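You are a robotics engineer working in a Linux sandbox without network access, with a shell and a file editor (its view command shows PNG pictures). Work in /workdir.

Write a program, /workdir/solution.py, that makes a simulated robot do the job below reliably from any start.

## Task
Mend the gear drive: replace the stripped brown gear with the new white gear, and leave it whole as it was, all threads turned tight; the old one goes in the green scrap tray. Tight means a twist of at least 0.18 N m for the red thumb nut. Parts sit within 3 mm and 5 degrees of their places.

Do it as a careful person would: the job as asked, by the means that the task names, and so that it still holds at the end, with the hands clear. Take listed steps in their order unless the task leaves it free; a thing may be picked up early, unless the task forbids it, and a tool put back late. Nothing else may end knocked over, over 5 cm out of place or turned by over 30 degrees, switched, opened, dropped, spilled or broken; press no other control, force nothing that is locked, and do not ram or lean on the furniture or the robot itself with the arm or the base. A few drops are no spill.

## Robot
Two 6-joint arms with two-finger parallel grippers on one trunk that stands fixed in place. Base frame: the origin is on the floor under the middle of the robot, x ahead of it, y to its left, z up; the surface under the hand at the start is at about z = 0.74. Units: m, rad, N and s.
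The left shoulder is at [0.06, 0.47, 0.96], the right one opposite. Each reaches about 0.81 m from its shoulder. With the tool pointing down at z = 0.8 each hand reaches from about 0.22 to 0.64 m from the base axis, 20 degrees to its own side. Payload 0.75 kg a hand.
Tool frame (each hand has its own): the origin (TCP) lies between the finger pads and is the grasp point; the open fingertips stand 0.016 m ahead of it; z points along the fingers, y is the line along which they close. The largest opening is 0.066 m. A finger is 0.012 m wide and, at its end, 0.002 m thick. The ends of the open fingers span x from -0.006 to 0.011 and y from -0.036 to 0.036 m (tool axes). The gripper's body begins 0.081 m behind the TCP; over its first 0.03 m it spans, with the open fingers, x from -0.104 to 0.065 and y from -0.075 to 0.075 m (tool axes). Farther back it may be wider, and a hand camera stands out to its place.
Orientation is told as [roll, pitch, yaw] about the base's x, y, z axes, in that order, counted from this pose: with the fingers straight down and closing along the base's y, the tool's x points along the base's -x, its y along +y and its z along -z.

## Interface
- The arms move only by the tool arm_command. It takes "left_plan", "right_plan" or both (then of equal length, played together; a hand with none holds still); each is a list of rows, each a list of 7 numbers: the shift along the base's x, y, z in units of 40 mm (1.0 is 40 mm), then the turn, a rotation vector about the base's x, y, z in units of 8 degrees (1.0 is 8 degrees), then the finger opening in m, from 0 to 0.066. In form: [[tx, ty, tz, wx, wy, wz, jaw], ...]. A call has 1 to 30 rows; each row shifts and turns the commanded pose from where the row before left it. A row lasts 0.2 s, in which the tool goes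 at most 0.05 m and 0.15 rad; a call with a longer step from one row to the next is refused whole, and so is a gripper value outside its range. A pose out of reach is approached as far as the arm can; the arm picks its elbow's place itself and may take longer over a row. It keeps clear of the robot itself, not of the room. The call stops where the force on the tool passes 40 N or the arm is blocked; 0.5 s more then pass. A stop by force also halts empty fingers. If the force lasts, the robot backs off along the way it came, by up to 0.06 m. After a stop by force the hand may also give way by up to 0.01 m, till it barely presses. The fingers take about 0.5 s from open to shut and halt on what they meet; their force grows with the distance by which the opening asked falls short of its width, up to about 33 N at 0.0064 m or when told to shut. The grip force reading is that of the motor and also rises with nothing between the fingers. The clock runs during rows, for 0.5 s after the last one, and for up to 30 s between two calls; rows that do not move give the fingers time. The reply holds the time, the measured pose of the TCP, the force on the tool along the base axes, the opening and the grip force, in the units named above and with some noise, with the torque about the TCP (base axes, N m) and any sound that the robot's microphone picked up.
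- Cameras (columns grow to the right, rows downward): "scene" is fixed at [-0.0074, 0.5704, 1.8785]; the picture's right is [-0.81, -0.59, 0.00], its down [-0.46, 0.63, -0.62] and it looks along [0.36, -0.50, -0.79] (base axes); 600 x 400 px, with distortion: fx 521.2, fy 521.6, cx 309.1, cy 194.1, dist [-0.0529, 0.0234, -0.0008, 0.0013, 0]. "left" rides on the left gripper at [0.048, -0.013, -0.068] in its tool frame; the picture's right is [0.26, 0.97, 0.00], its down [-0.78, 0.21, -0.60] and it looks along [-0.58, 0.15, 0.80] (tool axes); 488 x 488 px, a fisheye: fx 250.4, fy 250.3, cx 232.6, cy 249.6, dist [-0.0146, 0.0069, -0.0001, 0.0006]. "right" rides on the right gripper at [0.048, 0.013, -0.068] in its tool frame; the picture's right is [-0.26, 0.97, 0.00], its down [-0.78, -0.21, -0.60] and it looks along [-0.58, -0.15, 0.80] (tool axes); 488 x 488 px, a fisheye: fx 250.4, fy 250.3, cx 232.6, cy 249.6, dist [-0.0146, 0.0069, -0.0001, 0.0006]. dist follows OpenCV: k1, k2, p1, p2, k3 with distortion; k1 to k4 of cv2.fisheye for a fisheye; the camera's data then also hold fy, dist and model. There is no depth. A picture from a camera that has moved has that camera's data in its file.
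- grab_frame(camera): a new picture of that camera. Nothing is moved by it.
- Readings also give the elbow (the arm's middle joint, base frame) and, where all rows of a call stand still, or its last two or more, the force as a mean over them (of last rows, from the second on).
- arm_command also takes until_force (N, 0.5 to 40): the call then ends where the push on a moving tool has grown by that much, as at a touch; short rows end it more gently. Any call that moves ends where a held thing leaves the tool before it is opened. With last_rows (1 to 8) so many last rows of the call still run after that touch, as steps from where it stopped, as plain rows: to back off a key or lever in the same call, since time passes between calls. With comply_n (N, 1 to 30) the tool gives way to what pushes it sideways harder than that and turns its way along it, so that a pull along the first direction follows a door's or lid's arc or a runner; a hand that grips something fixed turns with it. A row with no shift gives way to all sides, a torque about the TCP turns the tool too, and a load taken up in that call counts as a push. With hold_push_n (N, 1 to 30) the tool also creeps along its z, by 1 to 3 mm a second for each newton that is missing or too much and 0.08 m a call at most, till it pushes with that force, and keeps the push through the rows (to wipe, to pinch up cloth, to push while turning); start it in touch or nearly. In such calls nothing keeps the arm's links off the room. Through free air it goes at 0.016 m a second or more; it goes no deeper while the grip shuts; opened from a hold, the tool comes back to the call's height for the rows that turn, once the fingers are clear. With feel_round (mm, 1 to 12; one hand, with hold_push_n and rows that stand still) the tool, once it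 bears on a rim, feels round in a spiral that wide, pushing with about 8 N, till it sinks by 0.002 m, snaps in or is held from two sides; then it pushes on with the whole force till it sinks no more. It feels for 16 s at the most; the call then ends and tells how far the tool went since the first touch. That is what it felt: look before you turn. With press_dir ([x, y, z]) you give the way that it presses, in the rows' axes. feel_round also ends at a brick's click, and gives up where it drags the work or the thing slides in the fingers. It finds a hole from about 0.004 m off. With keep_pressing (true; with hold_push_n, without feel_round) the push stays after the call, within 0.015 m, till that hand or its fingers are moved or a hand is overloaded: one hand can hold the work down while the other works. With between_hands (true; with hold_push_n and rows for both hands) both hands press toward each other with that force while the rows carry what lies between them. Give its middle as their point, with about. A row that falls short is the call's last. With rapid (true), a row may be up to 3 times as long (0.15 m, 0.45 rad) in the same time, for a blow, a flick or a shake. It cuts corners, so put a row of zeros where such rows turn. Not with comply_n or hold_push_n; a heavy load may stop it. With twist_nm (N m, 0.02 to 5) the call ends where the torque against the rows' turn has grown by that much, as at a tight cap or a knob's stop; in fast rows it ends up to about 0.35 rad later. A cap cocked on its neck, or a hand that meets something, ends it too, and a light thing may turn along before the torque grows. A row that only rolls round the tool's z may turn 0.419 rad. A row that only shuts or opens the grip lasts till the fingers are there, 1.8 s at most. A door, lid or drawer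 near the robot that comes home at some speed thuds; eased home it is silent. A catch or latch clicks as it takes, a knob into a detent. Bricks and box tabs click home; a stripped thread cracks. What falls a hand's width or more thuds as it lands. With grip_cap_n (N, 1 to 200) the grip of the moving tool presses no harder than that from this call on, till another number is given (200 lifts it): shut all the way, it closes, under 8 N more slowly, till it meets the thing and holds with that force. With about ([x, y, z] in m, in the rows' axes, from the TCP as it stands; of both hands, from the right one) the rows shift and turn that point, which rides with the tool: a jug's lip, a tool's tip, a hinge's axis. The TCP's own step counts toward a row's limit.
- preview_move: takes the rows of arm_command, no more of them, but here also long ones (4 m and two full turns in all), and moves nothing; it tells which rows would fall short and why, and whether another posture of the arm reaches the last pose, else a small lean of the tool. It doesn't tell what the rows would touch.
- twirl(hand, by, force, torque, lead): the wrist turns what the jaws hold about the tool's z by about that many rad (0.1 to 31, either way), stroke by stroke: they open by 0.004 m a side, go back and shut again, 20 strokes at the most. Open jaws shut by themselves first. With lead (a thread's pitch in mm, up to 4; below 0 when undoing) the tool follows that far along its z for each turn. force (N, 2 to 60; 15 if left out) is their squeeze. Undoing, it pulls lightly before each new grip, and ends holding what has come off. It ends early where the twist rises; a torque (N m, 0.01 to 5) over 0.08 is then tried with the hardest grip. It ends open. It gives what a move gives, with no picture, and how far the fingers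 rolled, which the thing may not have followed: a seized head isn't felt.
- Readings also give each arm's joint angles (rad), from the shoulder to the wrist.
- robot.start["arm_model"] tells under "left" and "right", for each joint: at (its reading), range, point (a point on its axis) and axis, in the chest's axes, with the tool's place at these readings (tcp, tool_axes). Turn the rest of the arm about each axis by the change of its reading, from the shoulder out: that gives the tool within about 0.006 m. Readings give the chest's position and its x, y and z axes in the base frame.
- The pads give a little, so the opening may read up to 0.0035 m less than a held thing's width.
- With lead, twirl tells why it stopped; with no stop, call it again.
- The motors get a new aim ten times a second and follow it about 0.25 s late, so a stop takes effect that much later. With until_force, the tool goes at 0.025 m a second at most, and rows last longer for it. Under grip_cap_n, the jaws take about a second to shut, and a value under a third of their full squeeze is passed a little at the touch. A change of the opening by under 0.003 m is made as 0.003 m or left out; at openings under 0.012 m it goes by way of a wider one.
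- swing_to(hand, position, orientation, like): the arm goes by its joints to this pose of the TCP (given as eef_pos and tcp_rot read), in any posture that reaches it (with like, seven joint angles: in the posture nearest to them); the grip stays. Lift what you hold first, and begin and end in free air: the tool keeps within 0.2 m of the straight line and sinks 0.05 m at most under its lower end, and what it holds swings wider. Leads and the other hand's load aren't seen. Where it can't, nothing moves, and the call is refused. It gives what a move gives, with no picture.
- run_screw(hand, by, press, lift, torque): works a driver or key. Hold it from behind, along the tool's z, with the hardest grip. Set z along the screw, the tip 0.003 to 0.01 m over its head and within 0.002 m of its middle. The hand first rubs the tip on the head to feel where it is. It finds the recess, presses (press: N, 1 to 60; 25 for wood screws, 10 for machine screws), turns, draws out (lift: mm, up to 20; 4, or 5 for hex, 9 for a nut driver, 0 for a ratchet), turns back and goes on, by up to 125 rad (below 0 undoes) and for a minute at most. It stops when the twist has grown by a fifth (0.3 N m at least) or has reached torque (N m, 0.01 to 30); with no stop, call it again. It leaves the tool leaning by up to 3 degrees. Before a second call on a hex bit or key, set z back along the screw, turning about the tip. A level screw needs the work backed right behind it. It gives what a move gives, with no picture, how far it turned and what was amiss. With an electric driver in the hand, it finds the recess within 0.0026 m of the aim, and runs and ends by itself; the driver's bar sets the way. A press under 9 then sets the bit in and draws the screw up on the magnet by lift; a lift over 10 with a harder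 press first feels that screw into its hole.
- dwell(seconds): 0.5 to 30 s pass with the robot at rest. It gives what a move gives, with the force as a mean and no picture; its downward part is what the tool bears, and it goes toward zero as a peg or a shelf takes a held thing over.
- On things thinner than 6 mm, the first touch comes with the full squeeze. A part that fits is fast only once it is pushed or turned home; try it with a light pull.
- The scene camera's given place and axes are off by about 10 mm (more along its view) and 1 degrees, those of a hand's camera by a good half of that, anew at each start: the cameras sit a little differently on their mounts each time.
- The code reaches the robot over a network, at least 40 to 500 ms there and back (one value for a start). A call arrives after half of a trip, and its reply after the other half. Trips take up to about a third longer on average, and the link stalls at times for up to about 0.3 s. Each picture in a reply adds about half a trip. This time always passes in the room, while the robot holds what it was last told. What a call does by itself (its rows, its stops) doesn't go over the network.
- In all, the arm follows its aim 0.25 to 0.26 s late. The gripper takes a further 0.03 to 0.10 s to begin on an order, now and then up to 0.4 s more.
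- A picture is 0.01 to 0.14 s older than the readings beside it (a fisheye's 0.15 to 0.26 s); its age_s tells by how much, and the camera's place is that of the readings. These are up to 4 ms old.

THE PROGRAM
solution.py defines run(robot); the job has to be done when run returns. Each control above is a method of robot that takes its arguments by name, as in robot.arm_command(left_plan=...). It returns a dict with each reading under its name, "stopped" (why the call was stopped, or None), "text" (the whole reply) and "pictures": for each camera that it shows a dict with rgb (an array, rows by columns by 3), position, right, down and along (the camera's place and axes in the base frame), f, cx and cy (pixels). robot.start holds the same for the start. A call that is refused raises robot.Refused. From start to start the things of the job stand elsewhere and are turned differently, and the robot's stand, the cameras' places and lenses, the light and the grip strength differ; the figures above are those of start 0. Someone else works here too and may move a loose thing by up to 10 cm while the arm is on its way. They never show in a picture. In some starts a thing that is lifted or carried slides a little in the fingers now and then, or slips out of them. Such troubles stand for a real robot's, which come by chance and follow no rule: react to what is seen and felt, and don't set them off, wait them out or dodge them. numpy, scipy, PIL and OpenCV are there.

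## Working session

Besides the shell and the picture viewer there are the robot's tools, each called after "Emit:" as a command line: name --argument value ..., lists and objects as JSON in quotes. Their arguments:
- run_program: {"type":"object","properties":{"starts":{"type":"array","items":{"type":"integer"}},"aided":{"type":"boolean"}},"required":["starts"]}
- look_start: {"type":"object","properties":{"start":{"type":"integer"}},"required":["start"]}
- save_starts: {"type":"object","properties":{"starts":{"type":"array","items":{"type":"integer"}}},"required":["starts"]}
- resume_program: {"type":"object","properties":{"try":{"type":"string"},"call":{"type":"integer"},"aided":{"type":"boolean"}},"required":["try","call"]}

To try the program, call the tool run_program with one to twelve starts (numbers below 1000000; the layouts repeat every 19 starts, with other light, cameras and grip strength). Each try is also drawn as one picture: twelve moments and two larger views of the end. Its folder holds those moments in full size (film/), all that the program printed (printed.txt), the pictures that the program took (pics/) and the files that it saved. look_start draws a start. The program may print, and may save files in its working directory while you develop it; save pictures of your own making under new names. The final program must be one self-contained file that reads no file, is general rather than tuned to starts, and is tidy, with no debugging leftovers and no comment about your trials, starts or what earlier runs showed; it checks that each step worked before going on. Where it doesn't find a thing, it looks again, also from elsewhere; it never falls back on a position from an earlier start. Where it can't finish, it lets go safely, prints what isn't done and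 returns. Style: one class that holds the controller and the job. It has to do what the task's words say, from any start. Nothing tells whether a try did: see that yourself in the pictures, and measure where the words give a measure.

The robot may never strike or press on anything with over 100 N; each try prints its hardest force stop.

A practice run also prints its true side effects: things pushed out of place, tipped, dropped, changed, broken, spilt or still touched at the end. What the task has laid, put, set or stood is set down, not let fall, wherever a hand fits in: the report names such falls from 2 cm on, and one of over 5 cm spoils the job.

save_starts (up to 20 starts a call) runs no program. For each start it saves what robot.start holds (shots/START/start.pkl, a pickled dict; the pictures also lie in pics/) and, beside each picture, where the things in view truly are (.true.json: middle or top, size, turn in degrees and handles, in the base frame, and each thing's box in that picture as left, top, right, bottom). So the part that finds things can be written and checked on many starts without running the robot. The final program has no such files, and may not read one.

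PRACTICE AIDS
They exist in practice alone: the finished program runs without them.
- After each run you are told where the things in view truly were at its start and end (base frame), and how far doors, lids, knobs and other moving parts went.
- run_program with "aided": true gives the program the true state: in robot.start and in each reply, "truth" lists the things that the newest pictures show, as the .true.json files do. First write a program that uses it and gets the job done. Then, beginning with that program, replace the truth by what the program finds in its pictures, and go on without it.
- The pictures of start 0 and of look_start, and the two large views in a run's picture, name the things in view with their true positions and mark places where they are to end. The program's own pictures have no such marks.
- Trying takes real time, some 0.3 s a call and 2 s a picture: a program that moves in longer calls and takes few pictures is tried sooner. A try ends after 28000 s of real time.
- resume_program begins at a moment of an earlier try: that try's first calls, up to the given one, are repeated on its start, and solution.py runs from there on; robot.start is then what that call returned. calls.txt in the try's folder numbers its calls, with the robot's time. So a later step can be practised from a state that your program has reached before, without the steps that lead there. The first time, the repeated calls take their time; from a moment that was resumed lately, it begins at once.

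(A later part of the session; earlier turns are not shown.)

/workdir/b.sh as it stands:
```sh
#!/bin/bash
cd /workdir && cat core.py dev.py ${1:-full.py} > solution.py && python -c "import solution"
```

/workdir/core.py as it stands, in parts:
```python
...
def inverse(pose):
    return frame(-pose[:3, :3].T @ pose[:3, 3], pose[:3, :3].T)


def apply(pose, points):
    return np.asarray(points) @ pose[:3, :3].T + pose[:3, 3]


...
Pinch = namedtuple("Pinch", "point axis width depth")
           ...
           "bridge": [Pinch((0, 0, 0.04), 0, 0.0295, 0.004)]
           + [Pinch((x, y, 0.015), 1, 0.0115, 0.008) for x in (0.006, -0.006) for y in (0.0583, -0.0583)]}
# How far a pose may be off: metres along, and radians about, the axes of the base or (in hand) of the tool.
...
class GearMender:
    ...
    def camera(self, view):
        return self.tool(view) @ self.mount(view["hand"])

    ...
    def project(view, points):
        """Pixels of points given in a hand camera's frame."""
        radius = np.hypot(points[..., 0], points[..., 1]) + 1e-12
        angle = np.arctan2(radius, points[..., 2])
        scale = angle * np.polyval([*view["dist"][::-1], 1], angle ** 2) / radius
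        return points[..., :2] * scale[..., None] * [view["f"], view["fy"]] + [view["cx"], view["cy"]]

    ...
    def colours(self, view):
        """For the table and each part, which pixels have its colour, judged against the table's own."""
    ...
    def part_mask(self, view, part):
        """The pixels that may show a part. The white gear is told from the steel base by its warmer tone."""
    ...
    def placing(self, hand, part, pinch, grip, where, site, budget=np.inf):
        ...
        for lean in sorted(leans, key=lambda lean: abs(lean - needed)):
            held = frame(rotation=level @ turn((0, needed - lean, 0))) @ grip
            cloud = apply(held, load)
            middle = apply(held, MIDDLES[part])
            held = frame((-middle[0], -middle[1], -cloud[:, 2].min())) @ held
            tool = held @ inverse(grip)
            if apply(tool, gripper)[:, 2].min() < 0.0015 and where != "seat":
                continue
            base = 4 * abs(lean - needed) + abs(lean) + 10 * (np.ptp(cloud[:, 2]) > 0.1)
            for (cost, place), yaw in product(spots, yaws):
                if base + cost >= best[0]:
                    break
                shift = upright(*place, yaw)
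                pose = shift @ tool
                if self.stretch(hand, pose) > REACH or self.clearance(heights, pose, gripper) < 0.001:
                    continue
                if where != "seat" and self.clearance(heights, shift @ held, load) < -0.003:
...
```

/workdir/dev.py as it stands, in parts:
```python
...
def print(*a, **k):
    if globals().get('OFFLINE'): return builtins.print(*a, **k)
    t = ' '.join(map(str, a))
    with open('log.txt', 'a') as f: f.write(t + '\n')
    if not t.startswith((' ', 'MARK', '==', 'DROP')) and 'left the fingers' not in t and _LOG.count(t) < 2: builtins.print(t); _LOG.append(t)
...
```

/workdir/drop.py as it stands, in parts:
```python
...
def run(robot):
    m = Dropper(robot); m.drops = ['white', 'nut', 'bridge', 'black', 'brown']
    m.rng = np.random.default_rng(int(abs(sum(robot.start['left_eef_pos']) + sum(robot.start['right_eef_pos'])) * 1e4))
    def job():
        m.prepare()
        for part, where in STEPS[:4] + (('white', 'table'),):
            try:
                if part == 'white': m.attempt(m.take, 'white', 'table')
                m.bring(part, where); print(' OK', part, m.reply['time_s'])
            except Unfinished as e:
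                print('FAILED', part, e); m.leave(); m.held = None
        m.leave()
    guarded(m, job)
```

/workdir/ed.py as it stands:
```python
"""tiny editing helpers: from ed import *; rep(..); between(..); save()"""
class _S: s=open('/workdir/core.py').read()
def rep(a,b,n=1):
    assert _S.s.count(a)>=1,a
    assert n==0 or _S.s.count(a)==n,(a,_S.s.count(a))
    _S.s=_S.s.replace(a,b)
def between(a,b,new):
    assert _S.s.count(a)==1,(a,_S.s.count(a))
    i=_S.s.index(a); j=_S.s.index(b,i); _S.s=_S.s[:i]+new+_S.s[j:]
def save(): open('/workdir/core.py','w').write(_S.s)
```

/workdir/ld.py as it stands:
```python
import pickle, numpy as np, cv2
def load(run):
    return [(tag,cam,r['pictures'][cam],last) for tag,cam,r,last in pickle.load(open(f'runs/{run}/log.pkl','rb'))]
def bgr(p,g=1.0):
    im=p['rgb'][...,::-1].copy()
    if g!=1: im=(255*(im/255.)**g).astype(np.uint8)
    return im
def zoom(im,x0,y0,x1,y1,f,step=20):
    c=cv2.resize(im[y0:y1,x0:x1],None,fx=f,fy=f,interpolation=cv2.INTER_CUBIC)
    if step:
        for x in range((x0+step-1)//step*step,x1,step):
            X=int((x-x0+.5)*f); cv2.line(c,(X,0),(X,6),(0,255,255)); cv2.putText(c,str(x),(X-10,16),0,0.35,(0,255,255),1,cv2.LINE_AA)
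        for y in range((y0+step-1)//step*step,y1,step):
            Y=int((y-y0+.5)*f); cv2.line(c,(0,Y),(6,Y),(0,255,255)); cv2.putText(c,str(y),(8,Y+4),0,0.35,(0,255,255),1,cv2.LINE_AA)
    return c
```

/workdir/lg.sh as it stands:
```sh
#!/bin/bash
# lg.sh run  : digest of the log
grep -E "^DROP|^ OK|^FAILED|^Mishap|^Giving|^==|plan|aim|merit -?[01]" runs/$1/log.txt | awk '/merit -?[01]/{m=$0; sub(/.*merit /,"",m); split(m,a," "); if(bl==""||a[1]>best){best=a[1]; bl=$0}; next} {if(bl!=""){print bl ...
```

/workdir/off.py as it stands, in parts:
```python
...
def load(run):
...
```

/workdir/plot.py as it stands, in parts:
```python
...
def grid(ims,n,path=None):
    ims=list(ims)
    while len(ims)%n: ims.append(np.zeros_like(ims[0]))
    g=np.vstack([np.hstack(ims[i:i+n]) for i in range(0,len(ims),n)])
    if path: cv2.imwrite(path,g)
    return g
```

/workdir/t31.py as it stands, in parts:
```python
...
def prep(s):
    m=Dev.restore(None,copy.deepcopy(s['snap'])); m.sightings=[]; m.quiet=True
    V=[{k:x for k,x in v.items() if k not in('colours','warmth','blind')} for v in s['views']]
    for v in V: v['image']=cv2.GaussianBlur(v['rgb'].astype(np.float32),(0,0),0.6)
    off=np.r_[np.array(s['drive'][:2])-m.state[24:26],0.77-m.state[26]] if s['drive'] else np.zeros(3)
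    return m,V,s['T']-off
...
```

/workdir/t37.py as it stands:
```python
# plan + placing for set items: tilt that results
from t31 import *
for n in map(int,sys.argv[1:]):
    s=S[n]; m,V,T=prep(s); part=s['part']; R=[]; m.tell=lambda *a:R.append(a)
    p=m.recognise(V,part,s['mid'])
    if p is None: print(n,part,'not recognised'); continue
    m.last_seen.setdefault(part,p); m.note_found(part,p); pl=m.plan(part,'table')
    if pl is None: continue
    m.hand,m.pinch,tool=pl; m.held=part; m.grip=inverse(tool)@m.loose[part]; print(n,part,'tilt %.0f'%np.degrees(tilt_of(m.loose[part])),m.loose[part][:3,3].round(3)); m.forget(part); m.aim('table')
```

```bash
cd /workdir && export OMP_NUM_THREADS=1 && python - <<'E'
from ed import *
rep("[Pinch((x, y, 0.015), 1, 0.0115, 0.008) for x in (0.006, -0.006) for y in (0.0583, -0.0583)]}","[Pinch((x, y, 0.012), 1, 0.0115, 0.01) for x in (0.008, -0.008) for y in (0.0583, -0.0583)]}")
save()
E
python t37.py 134 135 137 155 180 2>&1 | cut -c1-150
```

```text
  plan bridge->table 8.8s ('right', (0.008, -0.0583, 0.012), 'z', array([-0.42,  0.24, -0.88]), 'y', array([-0.5 , -0.87,  0.  ]), 0.462)
134 bridge tilt 180 [ 0.309 -0.022  0.782]
  aim table [ 0.3176 -0.1191  0.7663] tilt 108 z [-0.18 -0.66 -0.73] grip [ 3.5 -0.  10. ] pitch -151.3
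  plan bridge->table 3.5s ('right', (0.008, -0.0583, 0.012), 'z', array([ 0.24, -0.42, -0.88]), 'y', array([ 0.87,  0.5 , -0.  ]), 0.491)
135 bridge tilt 90 [ 0.313 -0.067  0.753]
  aim table [ 0.2974 -0.0434  0.743 ] tilt 18 z [-0.34  0.59 -0.73] grip [ 3.5  0.  10. ] pitch -61.2
  plan bridge->table 3.5s ('right', (0.008, -0.0583, 0.012), 'z', array([ 0.11,  0.33, -0.94]), 'y', array([-0.95,  0.31,  0.  ]), 0.384)
137 bridge tilt 90 [ 0.316 -0.12   0.753]
  aim table [ 0.3155 -0.1604  0.7451] tilt 27 z [ 0.34 -0.59 -0.73] grip [ 3.5  0.  10. ] pitch -69.9
  plan bridge->table 2.8s ('right', (-0.008, 0.0583, 0.012), 'z', array([ 0.06,  0.19, -0.98]), 'y', array([ 0.95, -0.3 , -0.  ]), 0.395)
155 bridge tilt 90 [ 0.307 -0.126  0.753]
  aim table [ 0.3573 -0.2125  0.7449] tilt 29 z [-0.76  0.   -0.64] grip [ 3.5 -0.  10. ] pitch 78.4
  plan bridge->table 3.2s ('right', (0.008, 0.0583, 0.012), 'z', array([ 0.5 , -0.29, -0.81]), 'y', array([ 0.5 ,  0.87, -0.  ]), 0.569)
180 bridge tilt 90 [ 0.301 -0.039  0.754]
  aim table [ 0.2841 -0.0259  0.7422] tilt 11 z [-0.18  0.66 -0.73] grip [ 3.5 -0.  10. ] pitch -54.4
```

```bash
cd /workdir && python - <<'E'
from ed import *
rep("base = 4 * abs(lean - needed)","base = 5 * abs(lean - needed)")
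save()
E
sed -e "s/m.drops = \['white', 'nut', 'bridge', 'black', 'brown'\]/m.drops = ['bridge', 'black']/" -e "s/STEPS\[:4\] + (('white', 'table'),)/STEPS[:3]/" drop.py > drop2.py && ./b.sh drop2.py
```

```text
(no output)
```

Emit:
run_program --starts '[40,41,42,43,44,45]' --aided true

```text
start 40: the program ran to its end; ended at 384 s after 214 calls; force stops 0; side effects: drive gear on the floor; picture: runs/021_start40/film.png
truly, at the start (base frame, m): new white gear middle [0.309, 0.075, 0.756], turned 18.0 degrees; black output gear middle [0.424, -0.059, 0.787], turned -90.0 degrees; blue bridge middle [0.424, -0.04, 0.791], turned -90.0 degrees; red thumb nut middle [0.424, -0.059, 0.821], turned -90.0 degrees; stripped brown gear middle [0.424, -0.021, 0.786], turned -90.0 degrees; scrap tray top [0.606, 0.03, 0.744], turned -77.0 degrees; red magnet coil middle [0.469, -0.195, 0.766], turned 90.0 degrees; base servo middle [0.469, -0.3, 0.763], turned -90.0 degrees; shoulder servo middle [0.569, -0.25, 0.766], turned -90.0 degrees; dark grey sock middle [0.502, 0.256, 0.744], its own corners (two of the hem, then the upper outer ends) [[0.363, 0.3, 0.745], [0.491, 0.19, 0.745], [0.654, 0.255, 0.746], [0.63, 0.306, 0.747]], the middle of its top edge [0.474, 0.262, 0.741], 100% lying open; brass thumb nut middle [0.449, -0.405, 0.748], turned 90.0 degrees; green scrap tray middle [0.606, 0.03, 0.752], turned -77.0 degrees; grey turntable middle [0.569, -0.335, 0.75], turned -90.0 degrees; dark grey sock middle [0.502, 0.366, 0.744], its own corners (two of the hem, then the upper outer ends) [[0.363, 0.41, 0.745], [0.491, 0.3, 0.745], [0.654, 0.365, 0.746], [0.63, 0.416, 0.747]], the middle of its top edge [0.474, 0.372, 0.741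], 100% lying open; brass thumb nut middle [0.449, -0.47, 0.748], turned 90.0 degrees
truly, at the end (base frame, m): black output gear middle [0.361, -0.088, 0.76], turned -128.0 degrees; blue bridge middle [0.311, -0.159, 0.761], turned 58.0 degrees; red thumb nut middle [0.341, -0.05, 0.748], turned -91.0 degrees; stripped brown gear middle [0.424, -0.021, 0.786], turned -90.0 degrees; scrap tray top [0.606, 0.03, 0.744], turned -77.0 degrees; brass thumb nut middle [0.449, -0.405, 0.748], turned 90.0 degrees; brass thumb nut middle [0.449, -0.47, 0.748], turned 90.0 degrees; base servo middle [0.469, -0.3, 0.763], turned -90.0 degrees; dark grey sock middle [0.502, 0.366, 0.744], its own corners (two of the hem, then the upper outer ends) [[0.363, 0.41, 0.745], [0.491, 0.3, 0.745], [0.654, 0.365, 0.746], [0.63, 0.416, 0.747]], the middle of its top edge [0.474, 0.372, 0.741], 100% lying open; purple screen cloth middle [0.461, 0.576, 0.74], its own corners [[0.338, 0.702, 0.741], [0.334, 0.463, 0.742], [0.575, 0.456, 0.741], [0.579, 0.695, 0.741]], 100% lying open; red magnet coil middle [0.469, -0.195, 0.766], turned 90.0 degrees; dark grey sock middle [0.502, 0.256, 0.744], its own corners (two of the hem, then the upper outer ends) [[0.363, 0.3, 0.745], [0.491, 0.19, 0.745], [0.654, 0.255, 0.746], [0.63, 0.306, 0.747]], the middle of its top edge [0.474, 0.262, 0.741], 100% lying open; yellow link middle [0.449, -0.616, 0.758], turned -90.0 degrees; grey turntable middle [0.569, -0.335, 0.75], turned -90.0 degrees; shoulder servo middle [0.569, -0.25, 0.766], turned -90.0 degrees
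FAILED black the black gear was not found

start 41: the program ran to its end; ended at 418 s after 200 calls; force stops 0; side effects: arm coil tipped; arm coil was pushed out of place; picture: runs/021_start41/film.png
truly, at the start (base frame, m): new white gear middle [0.308, 0.011, 0.756], turned -119.0 degrees; black output gear middle [0.424, -0.059, 0.787], turned -90.0 degrees; blue bridge middle [0.424, -0.04, 0.791], turned -90.0 degrees; red thumb nut middle [0.424, -0.059, 0.821], turned -90.0 degrees; stripped brown gear middle [0.424, -0.021, 0.786], turned -90.0 degrees; scrap tray top [0.423, 0.106, 0.744], turned 82.0 degrees; red magnet coil middle [0.469, -0.195, 0.766], turned 90.0 degrees; base servo middle [0.469, -0.3, 0.763], turned -90.0 degrees; green scrap tray middle [0.423, 0.106, 0.752], turned 82.0 degrees; shoulder servo middle [0.569, -0.25, 0.766], turned -90.0 degrees; brass thumb nut middle [0.449, -0.405, 0.748], turned 90.0 degrees; grey turntable middle [0.569, -0.335, 0.75], turned -90.0 degrees; dark grey sock middle [0.502, 0.255, 0.744], its own corners (two of the hem, then the upper outer ends) [[0.363, 0.3, 0.745], [0.491, 0.19, 0.745], [0.654, 0.254, 0.746], [0.63, 0.306, 0.747]], the middle of its top edge [0.474, 0.262, 0.741], 100% lying open; brass thumb nut middle [0.449, -0.47, 0.748], turned 90.0 degrees; dark grey sock middle [0.502, 0.365, 0.744], its own corners (two of the hem, then the upper outer ends) [[0.363, 0.41, 0.745], [0.491, 0.3, 0.745], [0.654, 0.364, 0.746], [0.63, 0.416, 0.747]], the middle of its top edge [0.474, 0.372, 0.741], 100% lying open; gear drive leaflet middle [0.737, -0.057, 0.873], turned -98.0 degrees
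truly, at the end (base frame, m): new white gear middle [0.308, 0.011, 0.756], turned -119.0 degrees; black output gear middle [0.602, -0.203, 0.76], turned -39.0 degrees; blue bridge middle [0.312, -0.165, 0.755], turned 2.0 degrees; red thumb nut middle [0.34, -0.06, 0.748], turned -73.0 degrees; stripped brown gear middle [0.424, -0.021, 0.786], turned -90.0 degrees; scrap tray top [0.423, 0.106, 0.744], turned 82.0 degrees; brass thumb nut middle [0.449, -0.405, 0.748], turned 90.0 degrees; brass thumb nut middle [0.449, -0.47, 0.748], turned 90.0 degrees; base servo middle [0.469, -0.3, 0.763], turned -90.0 degrees; dark grey sock middle [0.502, 0.365, 0.744], its own corners (two of the hem, then the upper outer ends) [[0.363, 0.41, 0.745], [0.491, 0.3, 0.745], [0.654, 0.364, 0.746], [0.63, 0.416, 0.747]], the middle of its top edge [0.474, 0.372, 0.741], 100% lying open; purple screen cloth middle [0.461, 0.576, 0.74], its own corners [[0.338, 0.702, 0.741], [0.334, 0.463, 0.742], [0.575, 0.456, 0.741], [0.58, 0.694, 0.741]], 100% lying open; red magnet coil middle [0.49, -0.22, 0.752], turned 48.0 degrees; dark grey sock middle [0.502, 0.255, 0.744], its own corners (two of the hem, then the upper outer ends) [[0.363, 0.3, 0.745], [0.491, 0.19, 0.745], [0.654, 0.254, 0.746], [0.63, 0.306, 0.747]], the middle of its top edge [0.474, 0.262, 0.741], 100% lying open; yellow link middle [0.449, -0.616, 0.758], turned -90.0 degrees; grey turntable middle [0.569, -0.335, 0.75], turned -90.0 degrees; shoulder servo middle [0.568, -0.251, 0.766], turned -89.0 degrees
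FAILED black the black gear was not found

start 42: the program ran to its end; ended at 379 s after 220 calls; force stops 0; side effects: none; picture: runs/021_start42/film.png
truly, at the start (base frame, m): new white gear middle [0.293, -0.083, 0.756], turned -46.0 degrees; black output gear middle [0.424, -0.109, 0.787], turned -90.0 degrees; blue bridge middle [0.424, -0.09, 0.791], turned -90.0 degrees; red thumb nut middle [0.424, -0.109, 0.821], turned -90.0 degrees; stripped brown gear middle [0.424, -0.071, 0.786], turned -90.0 degrees; scrap tray top [0.603, -0.028, 0.744], turned -112.0 degrees; dark grey sock middle [0.502, 0.205, 0.744], its own corners (two of the hem, then the upper outer ends) [[0.363, 0.25, 0.745], [0.491, 0.14, 0.745], [0.654, 0.204, 0.746], [0.63, 0.256, 0.747]], the middle of its top edge [0.474, 0.212, 0.741], 100% lying open; green scrap tray middle [0.603, -0.028, 0.752], turned -112.0 degrees; red magnet coil middle [0.469, -0.245, 0.766], turned 90.0 degrees; dark grey sock middle [0.502, 0.315, 0.744], its own corners (two of the hem, then the upper outer ends) [[0.363, 0.36, 0.745], [0.491, 0.25, 0.745], [0.654, 0.314, 0.746], [0.63, 0.366, 0.747]], the middle of its top edge [0.474, 0.322, 0.741], 100% lying open; base servo middle [0.469, -0.35, 0.763], turned -90.0 degrees; shoulder servo middle [0.569, -0.3, 0.766], turned -90.0 degrees
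truly, at the end (base frame, m): new white gear middle [0.293, -0.083, 0.756], turned -46.0 degrees; black output gear middle [0.499, -0.117, 0.76], turned 177.0 degrees; blue bridge middle [0.359, -0.232, 0.761], turned -168.0 degrees; red thumb nut middle [0.34, -0.145, 0.748], turned -88.0 degrees; stripped brown gear middle [0.424, -0.071, 0.786], turned -90.0 degrees; scrap tray top [0.603, -0.028, 0.744], turned -112.0 degrees; brass thumb nut middle [0.449, -0.455, 0.748], turned 90.0 degrees; base servo middle [0.469, -0.35, 0.763], turned -90.0 degrees; brass thumb nut middle [0.449, -0.52, 0.748], turned 90.0 degrees; red magnet coil middle [0.469, -0.245, 0.766], turned 90.0 degrees; purple screen cloth middle [0.461, 0.526, 0.74], its own corners [[0.338, 0.652, 0.741], [0.334, 0.413, 0.742], [0.575, 0.406, 0.741], [0.58, 0.644, 0.741]], 100% lying open; dark grey sock middle [0.502, 0.315, 0.744], its own corners (two of the hem, then the upper outer ends) [[0.363, 0.36, 0.745], [0.491, 0.25, 0.745], [0.654, 0.314, 0.746], [0.63, 0.366, 0.747]], the middle of its top edge [0.474, 0.322, 0.741], 100% lying open; grey turntable middle [0.569, -0.385, 0.75], turned -90.0 degrees; shoulder servo middle [0.569, -0.3, 0.766], turned -90.0 degrees; dark grey sock middle [0.502, 0.205, 0.744], its own corners (two of the hem, then the upper outer ends) [[0.363, 0.25, 0.745], [0.491, 0.14, 0.745], [0.654, 0.204, 0.746], [0.63, 0.256, 0.747]], the middle of its top edge [0.474, 0.212, 0.741], 100% lying open; yellow link middle [0.449, -0.666, 0.758], turned -90.0 degrees
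FAILED black the black gear was not found

start 43: the program ran to its end; ended at 384 s after 184 calls; force stops 0; side effects: none; picture: runs/021_start43/film.png
truly, at the start (base frame, m): new white gear middle [0.314, 0.089, 0.756], turned -30.0 degrees; black output gear middle [0.424, -0.059, 0.787], turned -90.0 degrees; blue bridge middle [0.424, -0.04, 0.791], turned -90.0 degrees; red thumb nut middle [0.424, -0.059, 0.821], turned -90.0 degrees; stripped brown gear middle [0.424, -0.021, 0.786], turned -90.0 degrees; scrap tray top [0.582, 0.076, 0.744], turned -85.0 degrees; red magnet coil middle [0.469, -0.195, 0.766], turned 90.0 degrees; base servo middle [0.469, -0.3, 0.763], turned -90.0 degrees; dark grey sock middle [0.502, 0.255, 0.744], its own corners (two of the hem, then the upper outer ends) [[0.363, 0.3, 0.745], [0.491, 0.19, 0.745], [0.654, 0.254, 0.746], [0.63, 0.306, 0.747]], the middle of its top edge [0.474, 0.262, 0.741], 100% lying open; shoulder servo middle [0.569, -0.25, 0.766], turned -90.0 degrees; dark grey sock middle [0.502, 0.365, 0.744], its own corners (two of the hem, then the upper outer ends) [[0.363, 0.41, 0.745], [0.491, 0.3, 0.745], [0.654, 0.364, 0.746], [0.63, 0.416, 0.747]], the middle of its top edge [0.474, 0.372, 0.741], 100% lying open; brass thumb nut middle [0.449, -0.405, 0.748], turned 90.0 degrees; green scrap tray middle [0.582, 0.076, 0.752], turned -85.0 degrees; grey turntable middle [0.569, -0.335, 0.75], turned -90.0 degrees; brass thumb nut middle [0.449, -0.47, 0.748], turned 90.0 degrees; gear drive leaflet middle [0.774, -0.053, 0.873], turned -90.0 degrees
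truly, at the end (base frame, m): new white gear middle [0.314, 0.089, 0.756], turned -30.0 degrees; black output gear middle [0.313, -0.12, 0.757], turned -89.0 degrees; blue bridge middle [0.299, -0.015, 0.761], turned 28.0 degrees; red thumb nut middle [0.338, -0.059, 0.748], turned -87.0 degrees; stripped brown gear middle [0.424, -0.021, 0.786], turned -90.0 degrees; scrap tray top [0.582, 0.076, 0.744], turned -85.0 degrees; brass thumb nut middle [0.449, -0.405, 0.748], turned 90.0 degrees; brass thumb nut middle [0.449, -0.47, 0.748], turned 90.0 degrees; base servo middle [0.469, -0.3, 0.763], turned -90.0 degrees; dark grey sock middle [0.502, 0.365, 0.744], its own corners (two of the hem, then the upper outer ends) [[0.363, 0.41, 0.745], [0.491, 0.3, 0.745], [0.654, 0.364, 0.746], [0.63, 0.416, 0.747]], the middle of its top edge [0.474, 0.372, 0.741], 100% lying open; red magnet coil middle [0.469, -0.195, 0.766], turned 90.0 degrees; purple screen cloth middle [0.461, 0.576, 0.74], its own corners [[0.338, 0.702, 0.741], [0.334, 0.463, 0.742], [0.575, 0.456, 0.741], [0.58, 0.694, 0.741]], 100% lying open; yellow link middle [0.449, -0.616, 0.758], turned -90.0 degrees; dark grey sock middle [0.502, 0.255, 0.744], its own corners (two of the hem, then the upper outer ends) [[0.363, 0.3, 0.745], [0.491, 0.19, 0.745], [0.654, 0.254, 0.746], [0.63, 0.306, 0.747]], the middle of its top edge [0.474, 0.262, 0.741], 100% lying open; grey turntable middle [0.569, -0.335, 0.75], turned -90.0 degrees; shoulder servo middle [0.569, -0.25, 0.766], turned -90.0 degrees

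start 44: the program ran to its end; ended at 314 s after 162 calls; force stops 0; side effects: none; picture: runs/021_start44/film.png
truly, at the start (base frame, m): new white gear middle [0.369, 0.038, 0.756], turned -35.0 degrees; black output gear middle [0.424, -0.109, 0.787], turned -90.0 degrees; blue bridge middle [0.424, -0.09, 0.791], turned -90.0 degrees; red thumb nut middle [0.424, -0.109, 0.821], turned -90.0 degrees; stripped brown gear middle [0.424, -0.071, 0.786], turned -90.0 degrees; scrap tray top [0.561, 0.002, 0.744], turned -75.0 degrees; dark grey sock middle [0.502, 0.205, 0.744], its own corners (two of the hem, then the upper outer ends) [[0.363, 0.25, 0.745], [0.491, 0.14, 0.745], [0.654, 0.204, 0.746], [0.63, 0.256, 0.747]], the middle of its top edge [0.474, 0.212, 0.741], 100% lying open; green scrap tray middle [0.561, 0.002, 0.752], turned -75.0 degrees; red magnet coil middle [0.469, -0.245, 0.766], turned 90.0 degrees; dark grey sock middle [0.502, 0.315, 0.744], its own corners (two of the hem, then the upper outer ends) [[0.363, 0.36, 0.745], [0.491, 0.25, 0.745], [0.654, 0.314, 0.746], [0.63, 0.366, 0.747]], the middle of its top edge [0.474, 0.322, 0.741], 100% lying open
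truly, at the end (base frame, m): new white gear middle [0.369, 0.038, 0.756], turned -35.0 degrees; black output gear middle [0.399, -0.238, 0.757], turned 162.0 degrees; blue bridge middle [0.296, -0.147, 0.761], turned -11.0 degrees; red thumb nut middle [0.341, -0.107, 0.748], turned -77.0 degrees; stripped brown gear middle [0.424, -0.071, 0.786], turned -90.0 degrees; scrap tray top [0.561, 0.002, 0.744], turned -75.0 degrees; brass thumb nut middle [0.449, -0.455, 0.748], turned 90.0 degrees; base servo middle [0.469, -0.35, 0.763], turned -90.0 degrees; brass thumb nut middle [0.449, -0.52, 0.748], turned 90.0 degrees; red magnet coil middle [0.469, -0.245, 0.766], turned 90.0 degrees; purple screen cloth middle [0.461, 0.526, 0.74], its own corners [[0.338, 0.652, 0.741], [0.334, 0.413, 0.742], [0.575, 0.406, 0.741], [0.58, 0.644, 0.741]], 100% lying open; dark grey sock middle [0.502, 0.315, 0.744], its own corners (two of the hem, then the upper outer ends) [[0.363, 0.36, 0.745], [0.491, 0.25, 0.745], [0.654, 0.314, 0.746], [0.63, 0.366, 0.747]], the middle of its top edge [0.474, 0.322, 0.741], 100% lying open; grey turntable middle [0.569, -0.385, 0.75], turned -90.0 degrees; shoulder servo middle [0.569, -0.3, 0.766], turned -90.0 degrees; dark grey sock middle [0.502, 0.205, 0.744], its own corners (two of the hem, then the upper outer ends) [[0.363, 0.25, 0.745], [0.491, 0.14, 0.745], [0.654, 0.204, 0.746], [0.63, 0.256, 0.747]], the middle of its top edge [0.474, 0.212, 0.741], 100% lying open; yellow link middle [0.449, -0.666, 0.758], turned -90.0 degrees

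start 45: the program ran to its end; ended at 415 s after 234 calls; force stops 0; side effects: none; picture: runs/021_start45/film.png
truly, at the start (base frame, m): new white gear middle [0.321, -0.001, 0.756], turned 151.0 degrees; black output gear middle [0.424, -0.059, 0.787], turned -90.0 degrees; blue bridge middle [0.424, -0.04, 0.791], turned -90.0 degrees; red thumb nut middle [0.424, -0.059, 0.821], turned -90.0 degrees; stripped brown gear middle [0.424, -0.021, 0.786], turned -90.0 degrees; scrap tray top [0.593, 0.038, 0.744], turned -96.0 degrees; red magnet coil middle [0.469, -0.195, 0.766], turned 90.0 degrees; base servo middle [0.469, -0.3, 0.763], turned -90.0 degrees; dark grey sock middle [0.502, 0.255, 0.744], its own corners (two of the hem, then the upper outer ends) [[0.363, 0.3, 0.745], [0.491, 0.19, 0.745], [0.654, 0.254, 0.746], [0.63, 0.306, 0.747]], the middle of its top edge [0.474, 0.262, 0.741], 100% lying open; shoulder servo middle [0.569, -0.25, 0.766], turned -90.0 degrees; green scrap tray middle [0.593, 0.038, 0.752], turned -96.0 degrees; brass thumb nut middle [0.449, -0.405, 0.748], turned 90.0 degrees; dark grey sock middle [0.502, 0.365, 0.744], its own corners (two of the hem, then the upper outer ends) [[0.363, 0.41, 0.745], [0.491, 0.3, 0.745], [0.654, 0.364, 0.746], [0.63, 0.416, 0.747]], the middle of its top edge [0.474, 0.372, 0.741], 100% lying open; grey turntable middle [0.569, -0.335, 0.75], turned -90.0 degrees
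truly, at the end (base frame, m): 
Mishap: the black gear did not go all the way down.
```

```bash
cd /workdir && for s in 40 41 42; do echo "#### $s"; ./lg.sh 021_start$s | sed -n '/DROP/,$p' | cut -c1-125 | head -32; done
```

```text
#### 40
DROP bridge at [ 0.306 -0.001 0.883] tilt 71
Mishap: the blue bridge left the fingers.
 = bridge mid [0.2422 0.1374 0.754 ] tilt 90 iou 0.60 share 0.74 merit 1.44 T [0.245, 0.139, 0.755] 1.0 90
 plan bridge->table 1.4s ('left', (0.008, -0.0583, 0.012), 'z', ([-0.01, 0.48, -0.88]), 'y', ([ 1. , 0.03, -0. ]), 0.49)
 aim table [ 0.3096 -0.1569 0.742 ] tilt 12 z [ 0.66 -0.38 -0.64] grip [3.6 0. 9.7] pitch 61.4
 OK bridge 257.9
== black table
 plan black->table 0.4s ('right', (0, 0, 0.031), 'z', ([ 0., 0., -1.]), 'y', ([-0.72, 0.7 , 0. ]), 0.554)
 aim table [ 0.4 -0.19 0.7389] tilt 0 z [-0. -0. -1.] grip [ 3.3 -0. 10.3] pitch -0.1
Mishap: the black gear left the fingers.
 = black mid [ 0.5714 -0.2456 0.7664] tilt 90 iou 0.73 share 0.24 merit 1.07 T [0.361, -0.088, 0.76] -128.0 138
FAILED black the black gear was not found
#### 41
DROP bridge at [ 0.399 -0.182 0.854] tilt 71
Mishap: the blue bridge left the fingers.
 = bridge mid [ 0.3775 -0.1549 0.7561] tilt 95 iou 0.60 share 0.82 merit 1.42 T [0.376, -0.15, 0.757] 14.0 96
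 plan bridge->table 8.2s ('right', (0.008, 0.0583, 0.012), 'z', ([-0.15, 0.56, -0.81]), 'y', ([ 0.97, 0.24, -0.01]), 0.348)
 aim table [ 0.3125 -0.1445 0.7413] tilt 10 z [-0. -0.76 -0.64] grip [ 3.3 0. 10.1] pitch 60.0
 OK bridge 285.7
== black table
 plan black->table 0.4s ('right', (0, 0, 0.031), 'z', ([ 0., 0., -1.]), 'y', ([-0.7 , 0.71, 0. ]), 0.553)
 aim table [ 0.5125 -0.1575 0.7387] tilt 0 z [-0. 0. -1.] grip [ 3.4 -0. 9.3] pitch -0.1
DROP black at [ 0.515 -0.155 0.862] tilt 71
Mishap: the black gear left the fingers.
 = black mid [ 0.6043 -0.2073 0.7564] tilt 19 iou 0.43 share 0.36 merit 0.79 T [0.602, -0.203, 0.76] -39.0 27
FAILED black the black gear was not found
#### 42
DROP bridge at [ 0.527 -0.177 0.836] tilt 62
Mishap: the blue bridge left the fingers.
 = bridge mid [ 0.5089 -0.1609 0.758 ] tilt 180 iou 0.81 share 0.83 merit 1.73 T [0.511, -0.158, 0.761] -102.0 180
 plan bridge->table 3.9s ('right', (0.008, -0.0583, 0.012), 'z', ([ 0.57, -0.12, -0.81]), 'y', ([-0.21, -0.98, 0. ]), 0.416)
 aim table [ 0.3631 -0.2624 0.7549] tilt 94 z [-0.2 0.74 -0.64] grip [2.5 0. 9.4] pitch 144.1
 = bridge mid [ 0.3588 -0.2409 0.7515] tilt 90 iou 0.59 share 0.77 merit 1.46 T [0.361, -0.238, 0.755] -165.0 90
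 plan bridge->table 3.5s ('right', (0.008, -0.0583, 0.012), 'z', ([ 0.13, -0.46, -0.88]), 'y', ([-0.96, -0.26, -0. ]), 0.375)
 aim table [ 0.3566 -0.2384 0.7394] tilt 11 z [-0.19 0.74 -0.64] grip [ 3.3 0. 10.5] pitch 61.1
 OK bridge 268.1
== black table
 plan black->table 0.5s ('right', (0, 0, 0.031), 'z', ([ 0., 0., -1.]), 'y', ([-0.71, 0.71, 0. ]), 0.516)
 aim table [ 0.53 -0.185 0.7364] tilt 0 z [ 0.01 -0. -1. ] grip [ 3.3 0. 10.7] pitch 0.2
DROP black at [ 0.53 -0.183 0.837] tilt 62
Mishap: the black gear left the fingers.
 = black mid [ 0.4958 -0.1206 0.758 ] tilt 138 iou 0.72 share 0.50 merit 1.22 T [0.499, -0.117, 0.76] 177.0 138
FAILED black the black gear was not found
```

```bash
cd /workdir && sed -n '/== black table/,$p' runs/021_start40/log.txt | grep -v "^    fit" | cut -c1-170 | head -30; grep -n "fit " runs/021_start40/log.txt | tail -3; cat sheet.py; python - <<'E'
import pickle
V=pickle.load(open('/workdir/runs/021_start40/views.pkl','rb'))
print([(i,v['hand'][0],round(s['reply']['time_s']),s['held']) for i,(v,s) in enumerate(V)][-22:])
E
```

```text
== black table
MARK black_table t 257.9
  plan black->table 0.4s ('right', (0, 0, 0.031), 'z', array([ 0.,  0., -1.]), 'y', array([-0.72,  0.7 ,  0.  ]), 0.554)
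   = black mid [ 0.4223 -0.0585  0.7872] tilt 0 iou 0.96 share 0.60  T [0.424, -0.059, 0.787] -90.0 0
     settle [ 0.2  0.1 -0.3  0.1 -0.  -0.1] -> [ 0.2  0.1 -0.3] 0.0s
   shut t 276.4 right [  2.3 -16.4  41.2]  F [-3.8, -4.4, 4.1] Mz 0.1 g 0.0192 30.5 
  aim table [ 0.4    -0.19    0.7389] tilt 0 z [-0. -0. -1.] grip [ 3.3 -0.  10.3] pitch -0.1
   STOP t 282.2 stopped in row 8 (right hand): the held thing left the tool; the commanded pose is now the measured one
Mishap: the black gear left the fingers.
   open t 283.1 right [-10.1 -84.3 112.1]  F [-2.6, -1.8, -0.5] Mz -0.07 g 0.036 0.0 
   = black mid [ 0.3681 -0.0841  0.7565] tilt 0 iou 0.69 share 0.22 merit 1.02 T [0.361, -0.088, 0.76] -128.0 138
   = black mid [ 0.3682 -0.0842  0.7565] tilt 180 iou 0.69 share 0.23 merit 1.01 T [0.361, -0.088, 0.76] -128.0 138
   = black mid [ 0.3625 -0.0948  0.7597] tilt 172 iou 0.73 share 0.18 merit 0.90 T [0.361, -0.088, 0.76] -128.0 138
   = black mid [ 0.3624 -0.095   0.7565] tilt 180 iou 0.72 share 0.14 merit 0.95 T [0.361, -0.088, 0.76] -128.0 138
   = black mid [ 0.3657 -0.0858  0.7583] tilt 2 iou 0.73 share 0.20 merit 0.94 T [0.361, -0.088, 0.76] -128.0 138
   = black mid [ 0.3582 -0.0937  0.7563] tilt 0 iou 0.73 share 0.16 merit 1.00 T [0.361, -0.088, 0.76] -128.0 138
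   = black mid [ 0.3627 -0.0941  0.7566] tilt 135 iou 0.74 share 0.22 merit 0.90 T [0.361, -0.088, 0.76] -128.0 138
   = black mid [ 0.3628 -0.0932  0.757 ] tilt 4 iou 0.75 share 0.16 merit 0.91 T [0.361, -0.088, 0.76] -128.0 138
   = black mid [ 0.363  -0.0933  0.7563] tilt 0 iou 0.74 share 0.14 merit 1.00 T [0.361, -0.088, 0.76] -128.0 138
   = black mid [ 0.362  -0.0953  0.7578] tilt 45 iou 0.74 share 0.23 merit 0.93 T [0.361, -0.088, 0.76] -128.0 138
   = black mid [ 0.3627 -0.0876  0.7569] tilt 157 iou 0.75 share 0.23 merit 0.97 T [0.361, -0.088, 0.76] -128.0 138
   = black mid [ 0.362  -0.095   0.7565] tilt 180 iou 0.72 share 0.14 merit 0.95 T [0.361, -0.088, 0.76] -128.0 138
   = black mid [ 0.3625 -0.0937  0.7584] tilt 170 iou 0.74 share 0.17 merit 0.90 T [0.361, -0.088, 0.76] -128.0 138
   = black mid [ 0.3618 -0.0961  0.7564] tilt 180 iou 0.71 share 0.15 merit 0.96 T [0.361, -0.088, 0.76] -128.0 138
   = black mid [ 0.5606 -0.2468  0.7565] tilt 0 iou 0.40 share 0.18 merit 0.69 T [0.361, -0.088, 0.76] -128.0 138
   = black mid [ 0.5606 -0.2466  0.7565] tilt 180 iou 0.41 share 0.19 merit 0.68 T [0.361, -0.088, 0.76] -128.0 138
   = black mid [ 0.5693 -0.2433  0.7799] tilt 62 iou 0.75 share 0.21 merit 0.73 T [0.361, -0.088, 0.76] -128.0 138
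   = black mid [ 0.5709 -0.248   0.7783] tilt 115 iou 0.73 share 0.17 merit 0.69 T [0.361, -0.088, 0.76] -128.0 138
   = black mid [ 0.5689 -0.2479  0.7728] tilt 107 iou 0.76 share 0.29 merit 0.95 T [0.361, -0.088, 0.76] -128.0 138
   = black mid [ 0.5712 -0.2455  0.7662] tilt 90 iou 0.69 share 0.24 merit 1.02 T [0.361, -0.088, 0.76] -128.0 138
405:    fit 232 v56 black n=108 share=0.17 [ 0.2  0.3 -0.1 -0.   0.   0. ]
407:    fit 233 v55 black n=104 share=0.19 [ 0.5  8.8 -0.   0.   0.  -0. ]
408:    fit 234 v56 black n=110 share=0.17 [ 0.2 -0.3  0.1 -0.  -0.   0. ]
import sys,pickle,cv2,numpy as np
from plot import grid
from ld import bgr,zoom
# sheet.py run idx,idx,... [x0,y0,x1,y1] [zoom] [cols] [gamma]
V=pickle.load(open(f'runs/{sys.argv[1]}/views.pkl','rb')); print(len(V),'views')
ix=[int(i) for i in sys.argv[2].split(',')] if sys.argv[2]!='all' else range(len(V))
b=[int(i) for i in sys.argv[3].split(',')] if len(sys.argv)>3 else [40,0,440,360]
f=float(sys.argv[4]) if len(sys.argv)>4 else 1; n=int(sys.argv[5]) if len(sys.argv)>5 else 4; g=float(sys.argv[6]) if len(sys.argv)>6 else 0.8
ims=[]
for i in ix:
    im=zoom(bgr(V[i][0],g),*b,f,step=20 if f>=2 else 0); cv2.putText(im,str(i),(25,35),0,0.7,(255,0,255),2); ims.append(im)
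grid(ims,n,'v/a.png')
[(37, 'r', 310, None), (38, 'r', 312, None), (39, 'r', 315, None), (40, 'r', 319, None), (41, 'r', 322, None), (42, 'r', 326, None), (43, 'r', 329, None), (44, 'r', 333, None), (45, 'r', 337, None), (46, 'r', 340, None), (47, 'r', 342, None), (48, 'r', 345, None), (49, 'l', 352, None), (50, 'l', 355, None), (51, 'l', 358, None), (52, 'l', 362, None), (53, 'l', 363, None), (54, 'l', 369, None), (55, 'l', 371, None), (56, 'l', 374, None), (57, 'l', 378, None), (58, 'l', 381, None)]
```

```bash
cd /workdir && python sheet.py 021_start40 30,31,32,33,34,35 100,30,400,300 1.6 3 0.6
```

```text
59 views
```

View /workdir/v/a.png

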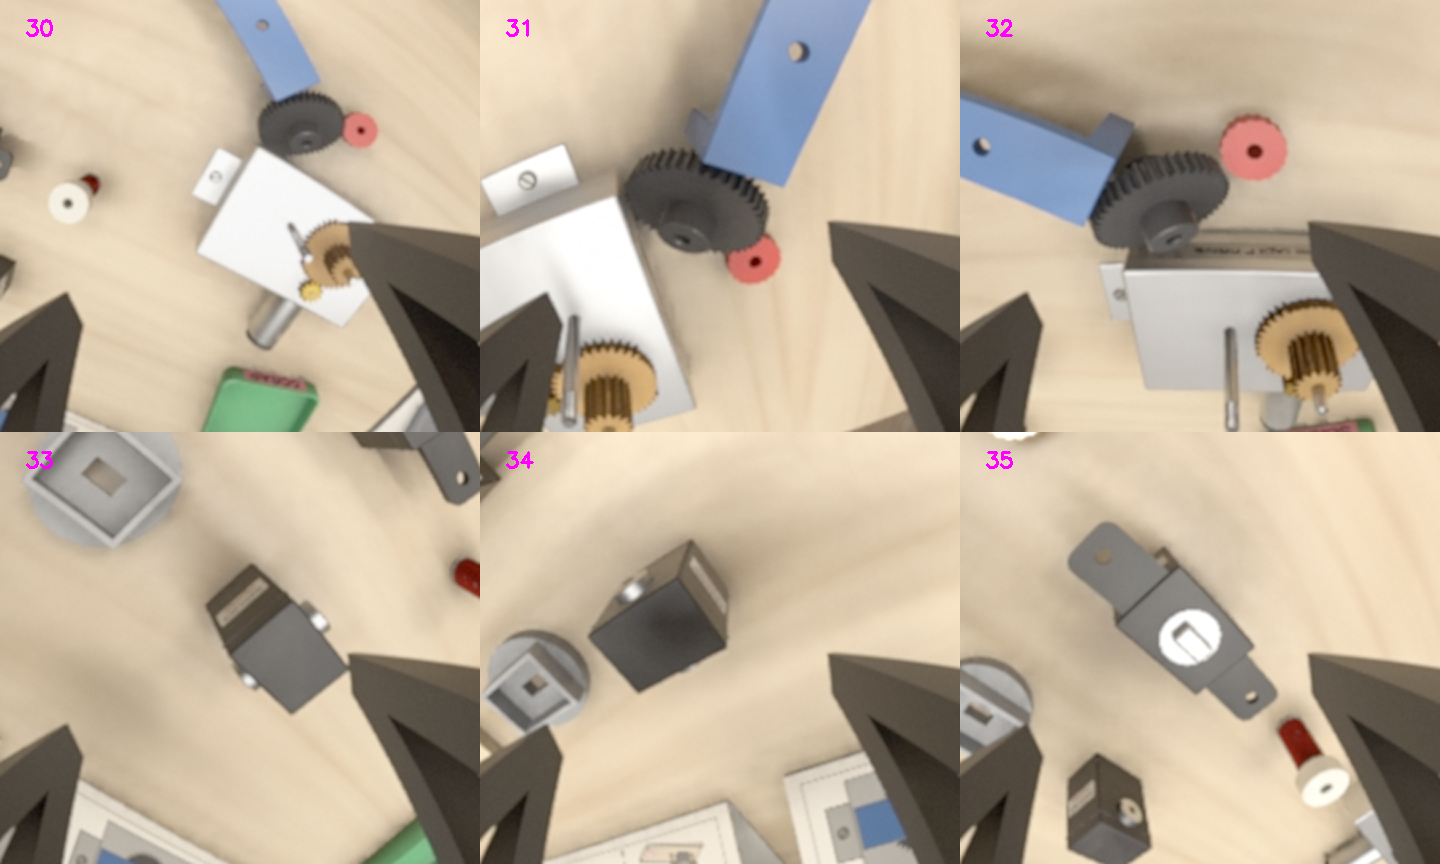

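```bash
cd /workdir && export OMP_NUM_THREADS=1 && cat mkset.py && python mkset.py 017 018 019 020 021 | tail -2 && python - <<'E'
import pickle
S=pickle.load(open('/workdir/v/set.pkl','rb'))
print([(i,s['run'][2:],round(s['tilt']),int(abs(s['mid']-s['T']).max()<0.04)) for i,s in enumerate(S) if s['part']=='black'])
E
```

```text
"""collect studies (recognise calls) with truth"""
from off import *
import glob,re,sys
S=[]
for f in sorted(sum((glob.glob(f'runs/{p}_*/log.txt') for p in sys.argv[1:]),[])):
    run=f.split('/')[1]; vs=[]; seen={}
    for l in open(f):
        a=re.match(r'\s+fit \d+ v(\d+) ',l)
        if a: vs.append(int(a[1]))
        a=re.match(r'\s+= (\w+) mid (\[.*?\]).*merit (\S+) T (\[.*\]) (\S+) (\S+)',l)
        if a and len(vs)>=2:
            key=(a[1],vs[-2],vs[-1]); mid=np.array(a[2][1:-1].split(),float)
            if key not in seen or float(a[3])>seen[key][0]: seen[key]=(float(a[3]),mid,eval(a[4]),float(a[5]),float(a[6]))
    if not seen: continue
    L=pickle.load(open(f'runs/{run}/views.pkl','rb')); done={}
    for (part,i,j),(merit,mid,T,yaw,tilt) in seen.items():
        if j!=i+1: continue
        k=(part,tuple(T)); done[k]=done.get(k,0)+1
        if done[k]>3: continue
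        t0=[t for t in L[0][1]['reply']['truth'] if 'bridge' in t['name']]
        S.append(dict(run=run,part=part,ij=(i,j),views=[L[i][0],L[j][0]],snap=L[j][1],mid=mid,T=np.array(T),yaw=yaw,tilt=tilt,drive=t0 and t0[0]['centre']))
print(len(S)); pickle.dump(S,open('v/set.pkl','wb'))
228
[(73, '9_start19', 0, 1), (84, '9_start20', 138, 1), (85, '9_start20', 0, 1), (95, '9_start21', 0, 1), (105, '9_start22', 120, 1), (106, '9_start22', 120, 0), (107, '9_start22', 120, 0), (116, '9_start23', 0, 1), (123, '9_start31', 26, 0), (124, '9_start31', 26, 0), (125, '9_start31', 26, 0), (145, '0_start24', 0, 1), (163, '0_start25', 180, 0), (164, '0_start25', 180, 1), (172, '0_start27', 0, 1), (187, '0_start37', 132, 0), (188, '0_start37', 132, 0), (189, '0_start37', 132, 1), (190, '0_start37', 138, 1), (191, '0_start37', 138, 0), (192, '0_start37', 138, 1), (197, '1_start40', 138, 1), (198, '1_start40', 138, 0), (199, '1_start40', 138, 0), (203, '1_start41', 27, 0), (204, '1_start41', 27, 1), (205, '1_start41', 27, 0), (210, '1_start42', 138, 1), (211, '1_start42', 138, 0), (212, '1_start42', 138, 0), (217, '1_start43', 0, 1), (221, '1_start44', 180, 1), (226, '1_start45', 0, 1), (227, '1_start45', 90, 1)]
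```

```bash
cd /workdir && export OMP_NUM_THREADS=1 && cat > t36.py <<'E'
from t31 import *
tiles=[]
for n in map(int,sys.argv[1:]):
    s=S[n]; m,V,T=prep(s); part=s['part']
    for v in V:
        im=bgr(v,0.6); k=m.part_mask(v,part)>0
        c=m.project(v,apply(inverse(m.camera(v)),T)).astype(int); r=65
        x0,y0=np.clip(c-r,0,488-2*r)
        im=cv2.resize(im[y0:y0+2*r,x0:x0+2*r],(260,260),interpolation=cv2.INTER_CUBIC); k=cv2.resize(k[y0:y0+2*r,x0:x0+2*r].astype(np.uint8),(260,260),interpolation=0)
        cv2.drawContours(im,cv2.findContours(k,cv2.RETR_LIST,cv2.CHAIN_APPROX_NONE)[0],-1,(0,255,255),1); cv2.putText(im,str(n),(5,20),0,0.6,(255,0,255),2)
        tiles.append(im)
grid(tiles,6,'v/a.png')
E
python t36.py 84 105 189 190 192 197 204 210 227; python t31.py 84 105 189 190 192 197 204 210 227 | cut -c1-150
```

```text
84 ok  9_start20 black (99, 100)  ang 16 Ttilt 138 got 135 err [-1.  1.  3.] [0.94 0.44 1.37] t 1.2
105 BAD 9_start22 black (38, 39)  ang 12 Ttilt 120 got 56 err [-2.  1.  6.] [0.76 0.38 1.14] t 1.2
189 ok  0_start37 black (101, 102)  ang 47 Ttilt 132 got 131 err [-1. -0.  2.] [0.85 0.55 1.37] t 1.2
190 BAD 0_start37 black (129, 130)  ang 44 Ttilt 138 got 138 err [1. 0. 2.] [0.63 0.47 1.1 ] t 1.0
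192 BAD 0_start37 black (134, 135)  ang 44 Ttilt 138 got 140 err [ 1. -0. -0.] [0.62 0.38 1.  ] t 1.0
197 BAD 1_start40 black (31, 32)  ang 44 Ttilt 138 got 0 err [ 8.  4. -2.] [0.7  0.22 1.03] t 1.3
204 BAD 1_start41 black (33, 34)  ang 44 Ttilt 27 got 20 err [ 2. -2. -4.] [0.54 0.34 0.86] t 1.0
210 BAD 1_start42 black (38, 39)  ang 46 Ttilt 138 got 137 err [-1. -1.  0.] [0.71 0.53 1.24] t 1.1
227 ok  1_start45 black (44, 45)  ang 46 Ttilt 90 got 90 err [-1.  1.  1.] [0.88 0.63 1.61] t 1.3
3 of 9 min upright merit [] max absent [] mean t 1.1
```

View /workdir/v/a.png

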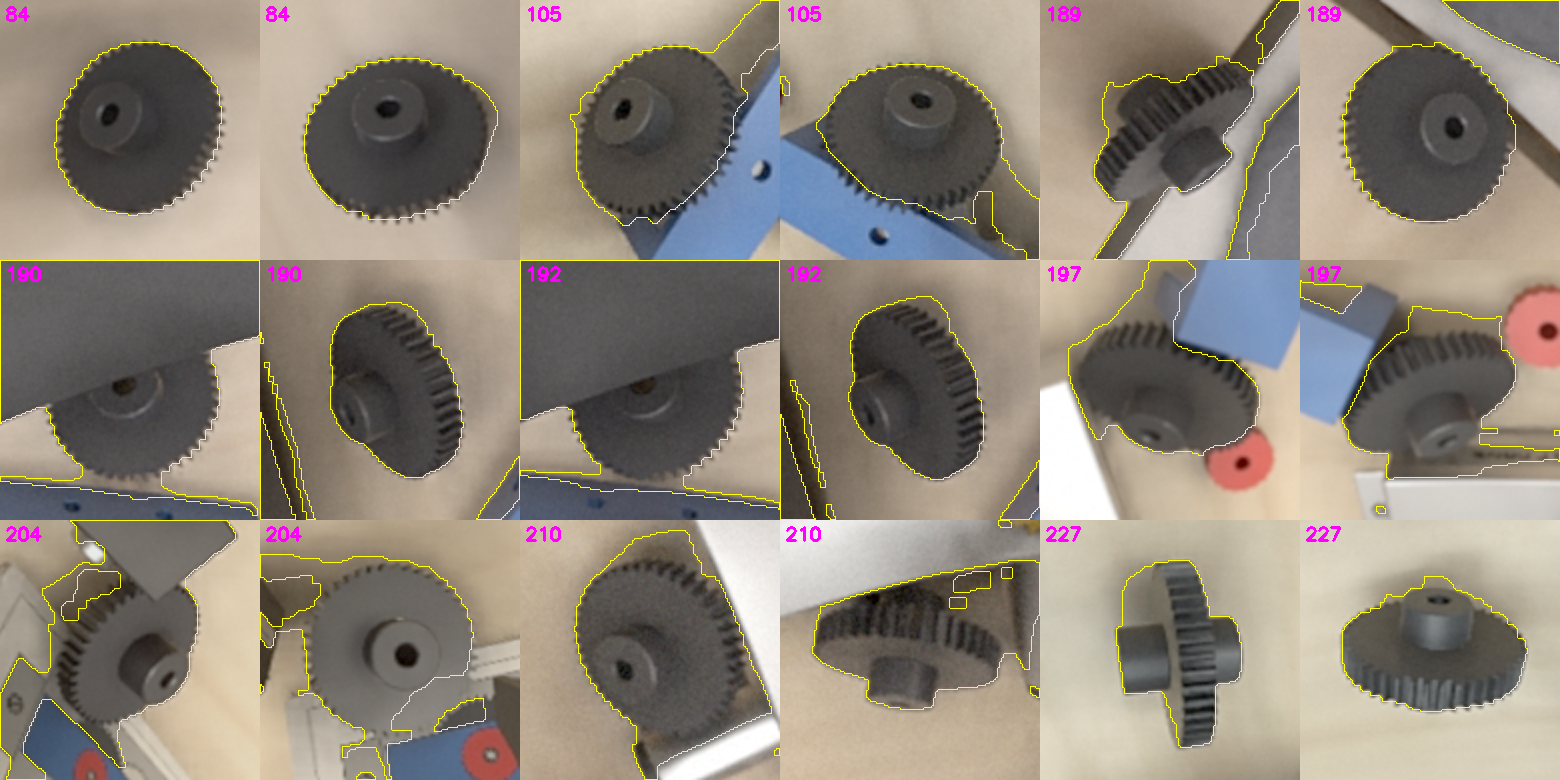

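```bash
cd /workdir && export OMP_NUM_THREADS=1 && cat > t38.py <<'E'
from t31 import *
import ed
tiles=[]
for n in map(int,sys.argv[1:]):
    s=S[n]; m,V,T=prep(s); part=s['part']
    for v in V:
        m.colours(v); w=v['warmth']; g=np.log(cv2.GaussianBlur(v['image'],(0,0),0.8)[...,1]+4); l=g-np.median(g[v['colours']['table']])
        c=m.project(v,apply(inverse(m.camera(v)),T)).astype(int); r=65
        x0,y0=np.clip(c-r,0,488-2*r); sl=np.s_[y0:y0+2*r,x0:x0+2*r]
        for a in ((w[sl]+0.5)/0.8,(l[sl]+2.2)/2.4):
            im=cv2.applyColorMap((np.clip(a,0,1)*255).astype(np.uint8),cv2.COLORMAP_JET); im=cv2.resize(im,(195,195)); cv2.putText(im,str(n),(5,20),0,0.6,(255,255,255),2); tiles.append(im)
bar=cv2.applyColorMap(np.tile(np.linspace(0,255,195).astype(np.uint8),(195,1)),cv2.COLORMAP_JET); tiles.append(bar)
grid(tiles,8,'v/a.png')
E
python t38.py 84 105 189 197 204 210 227 73 217
```

```text
(no output)
```

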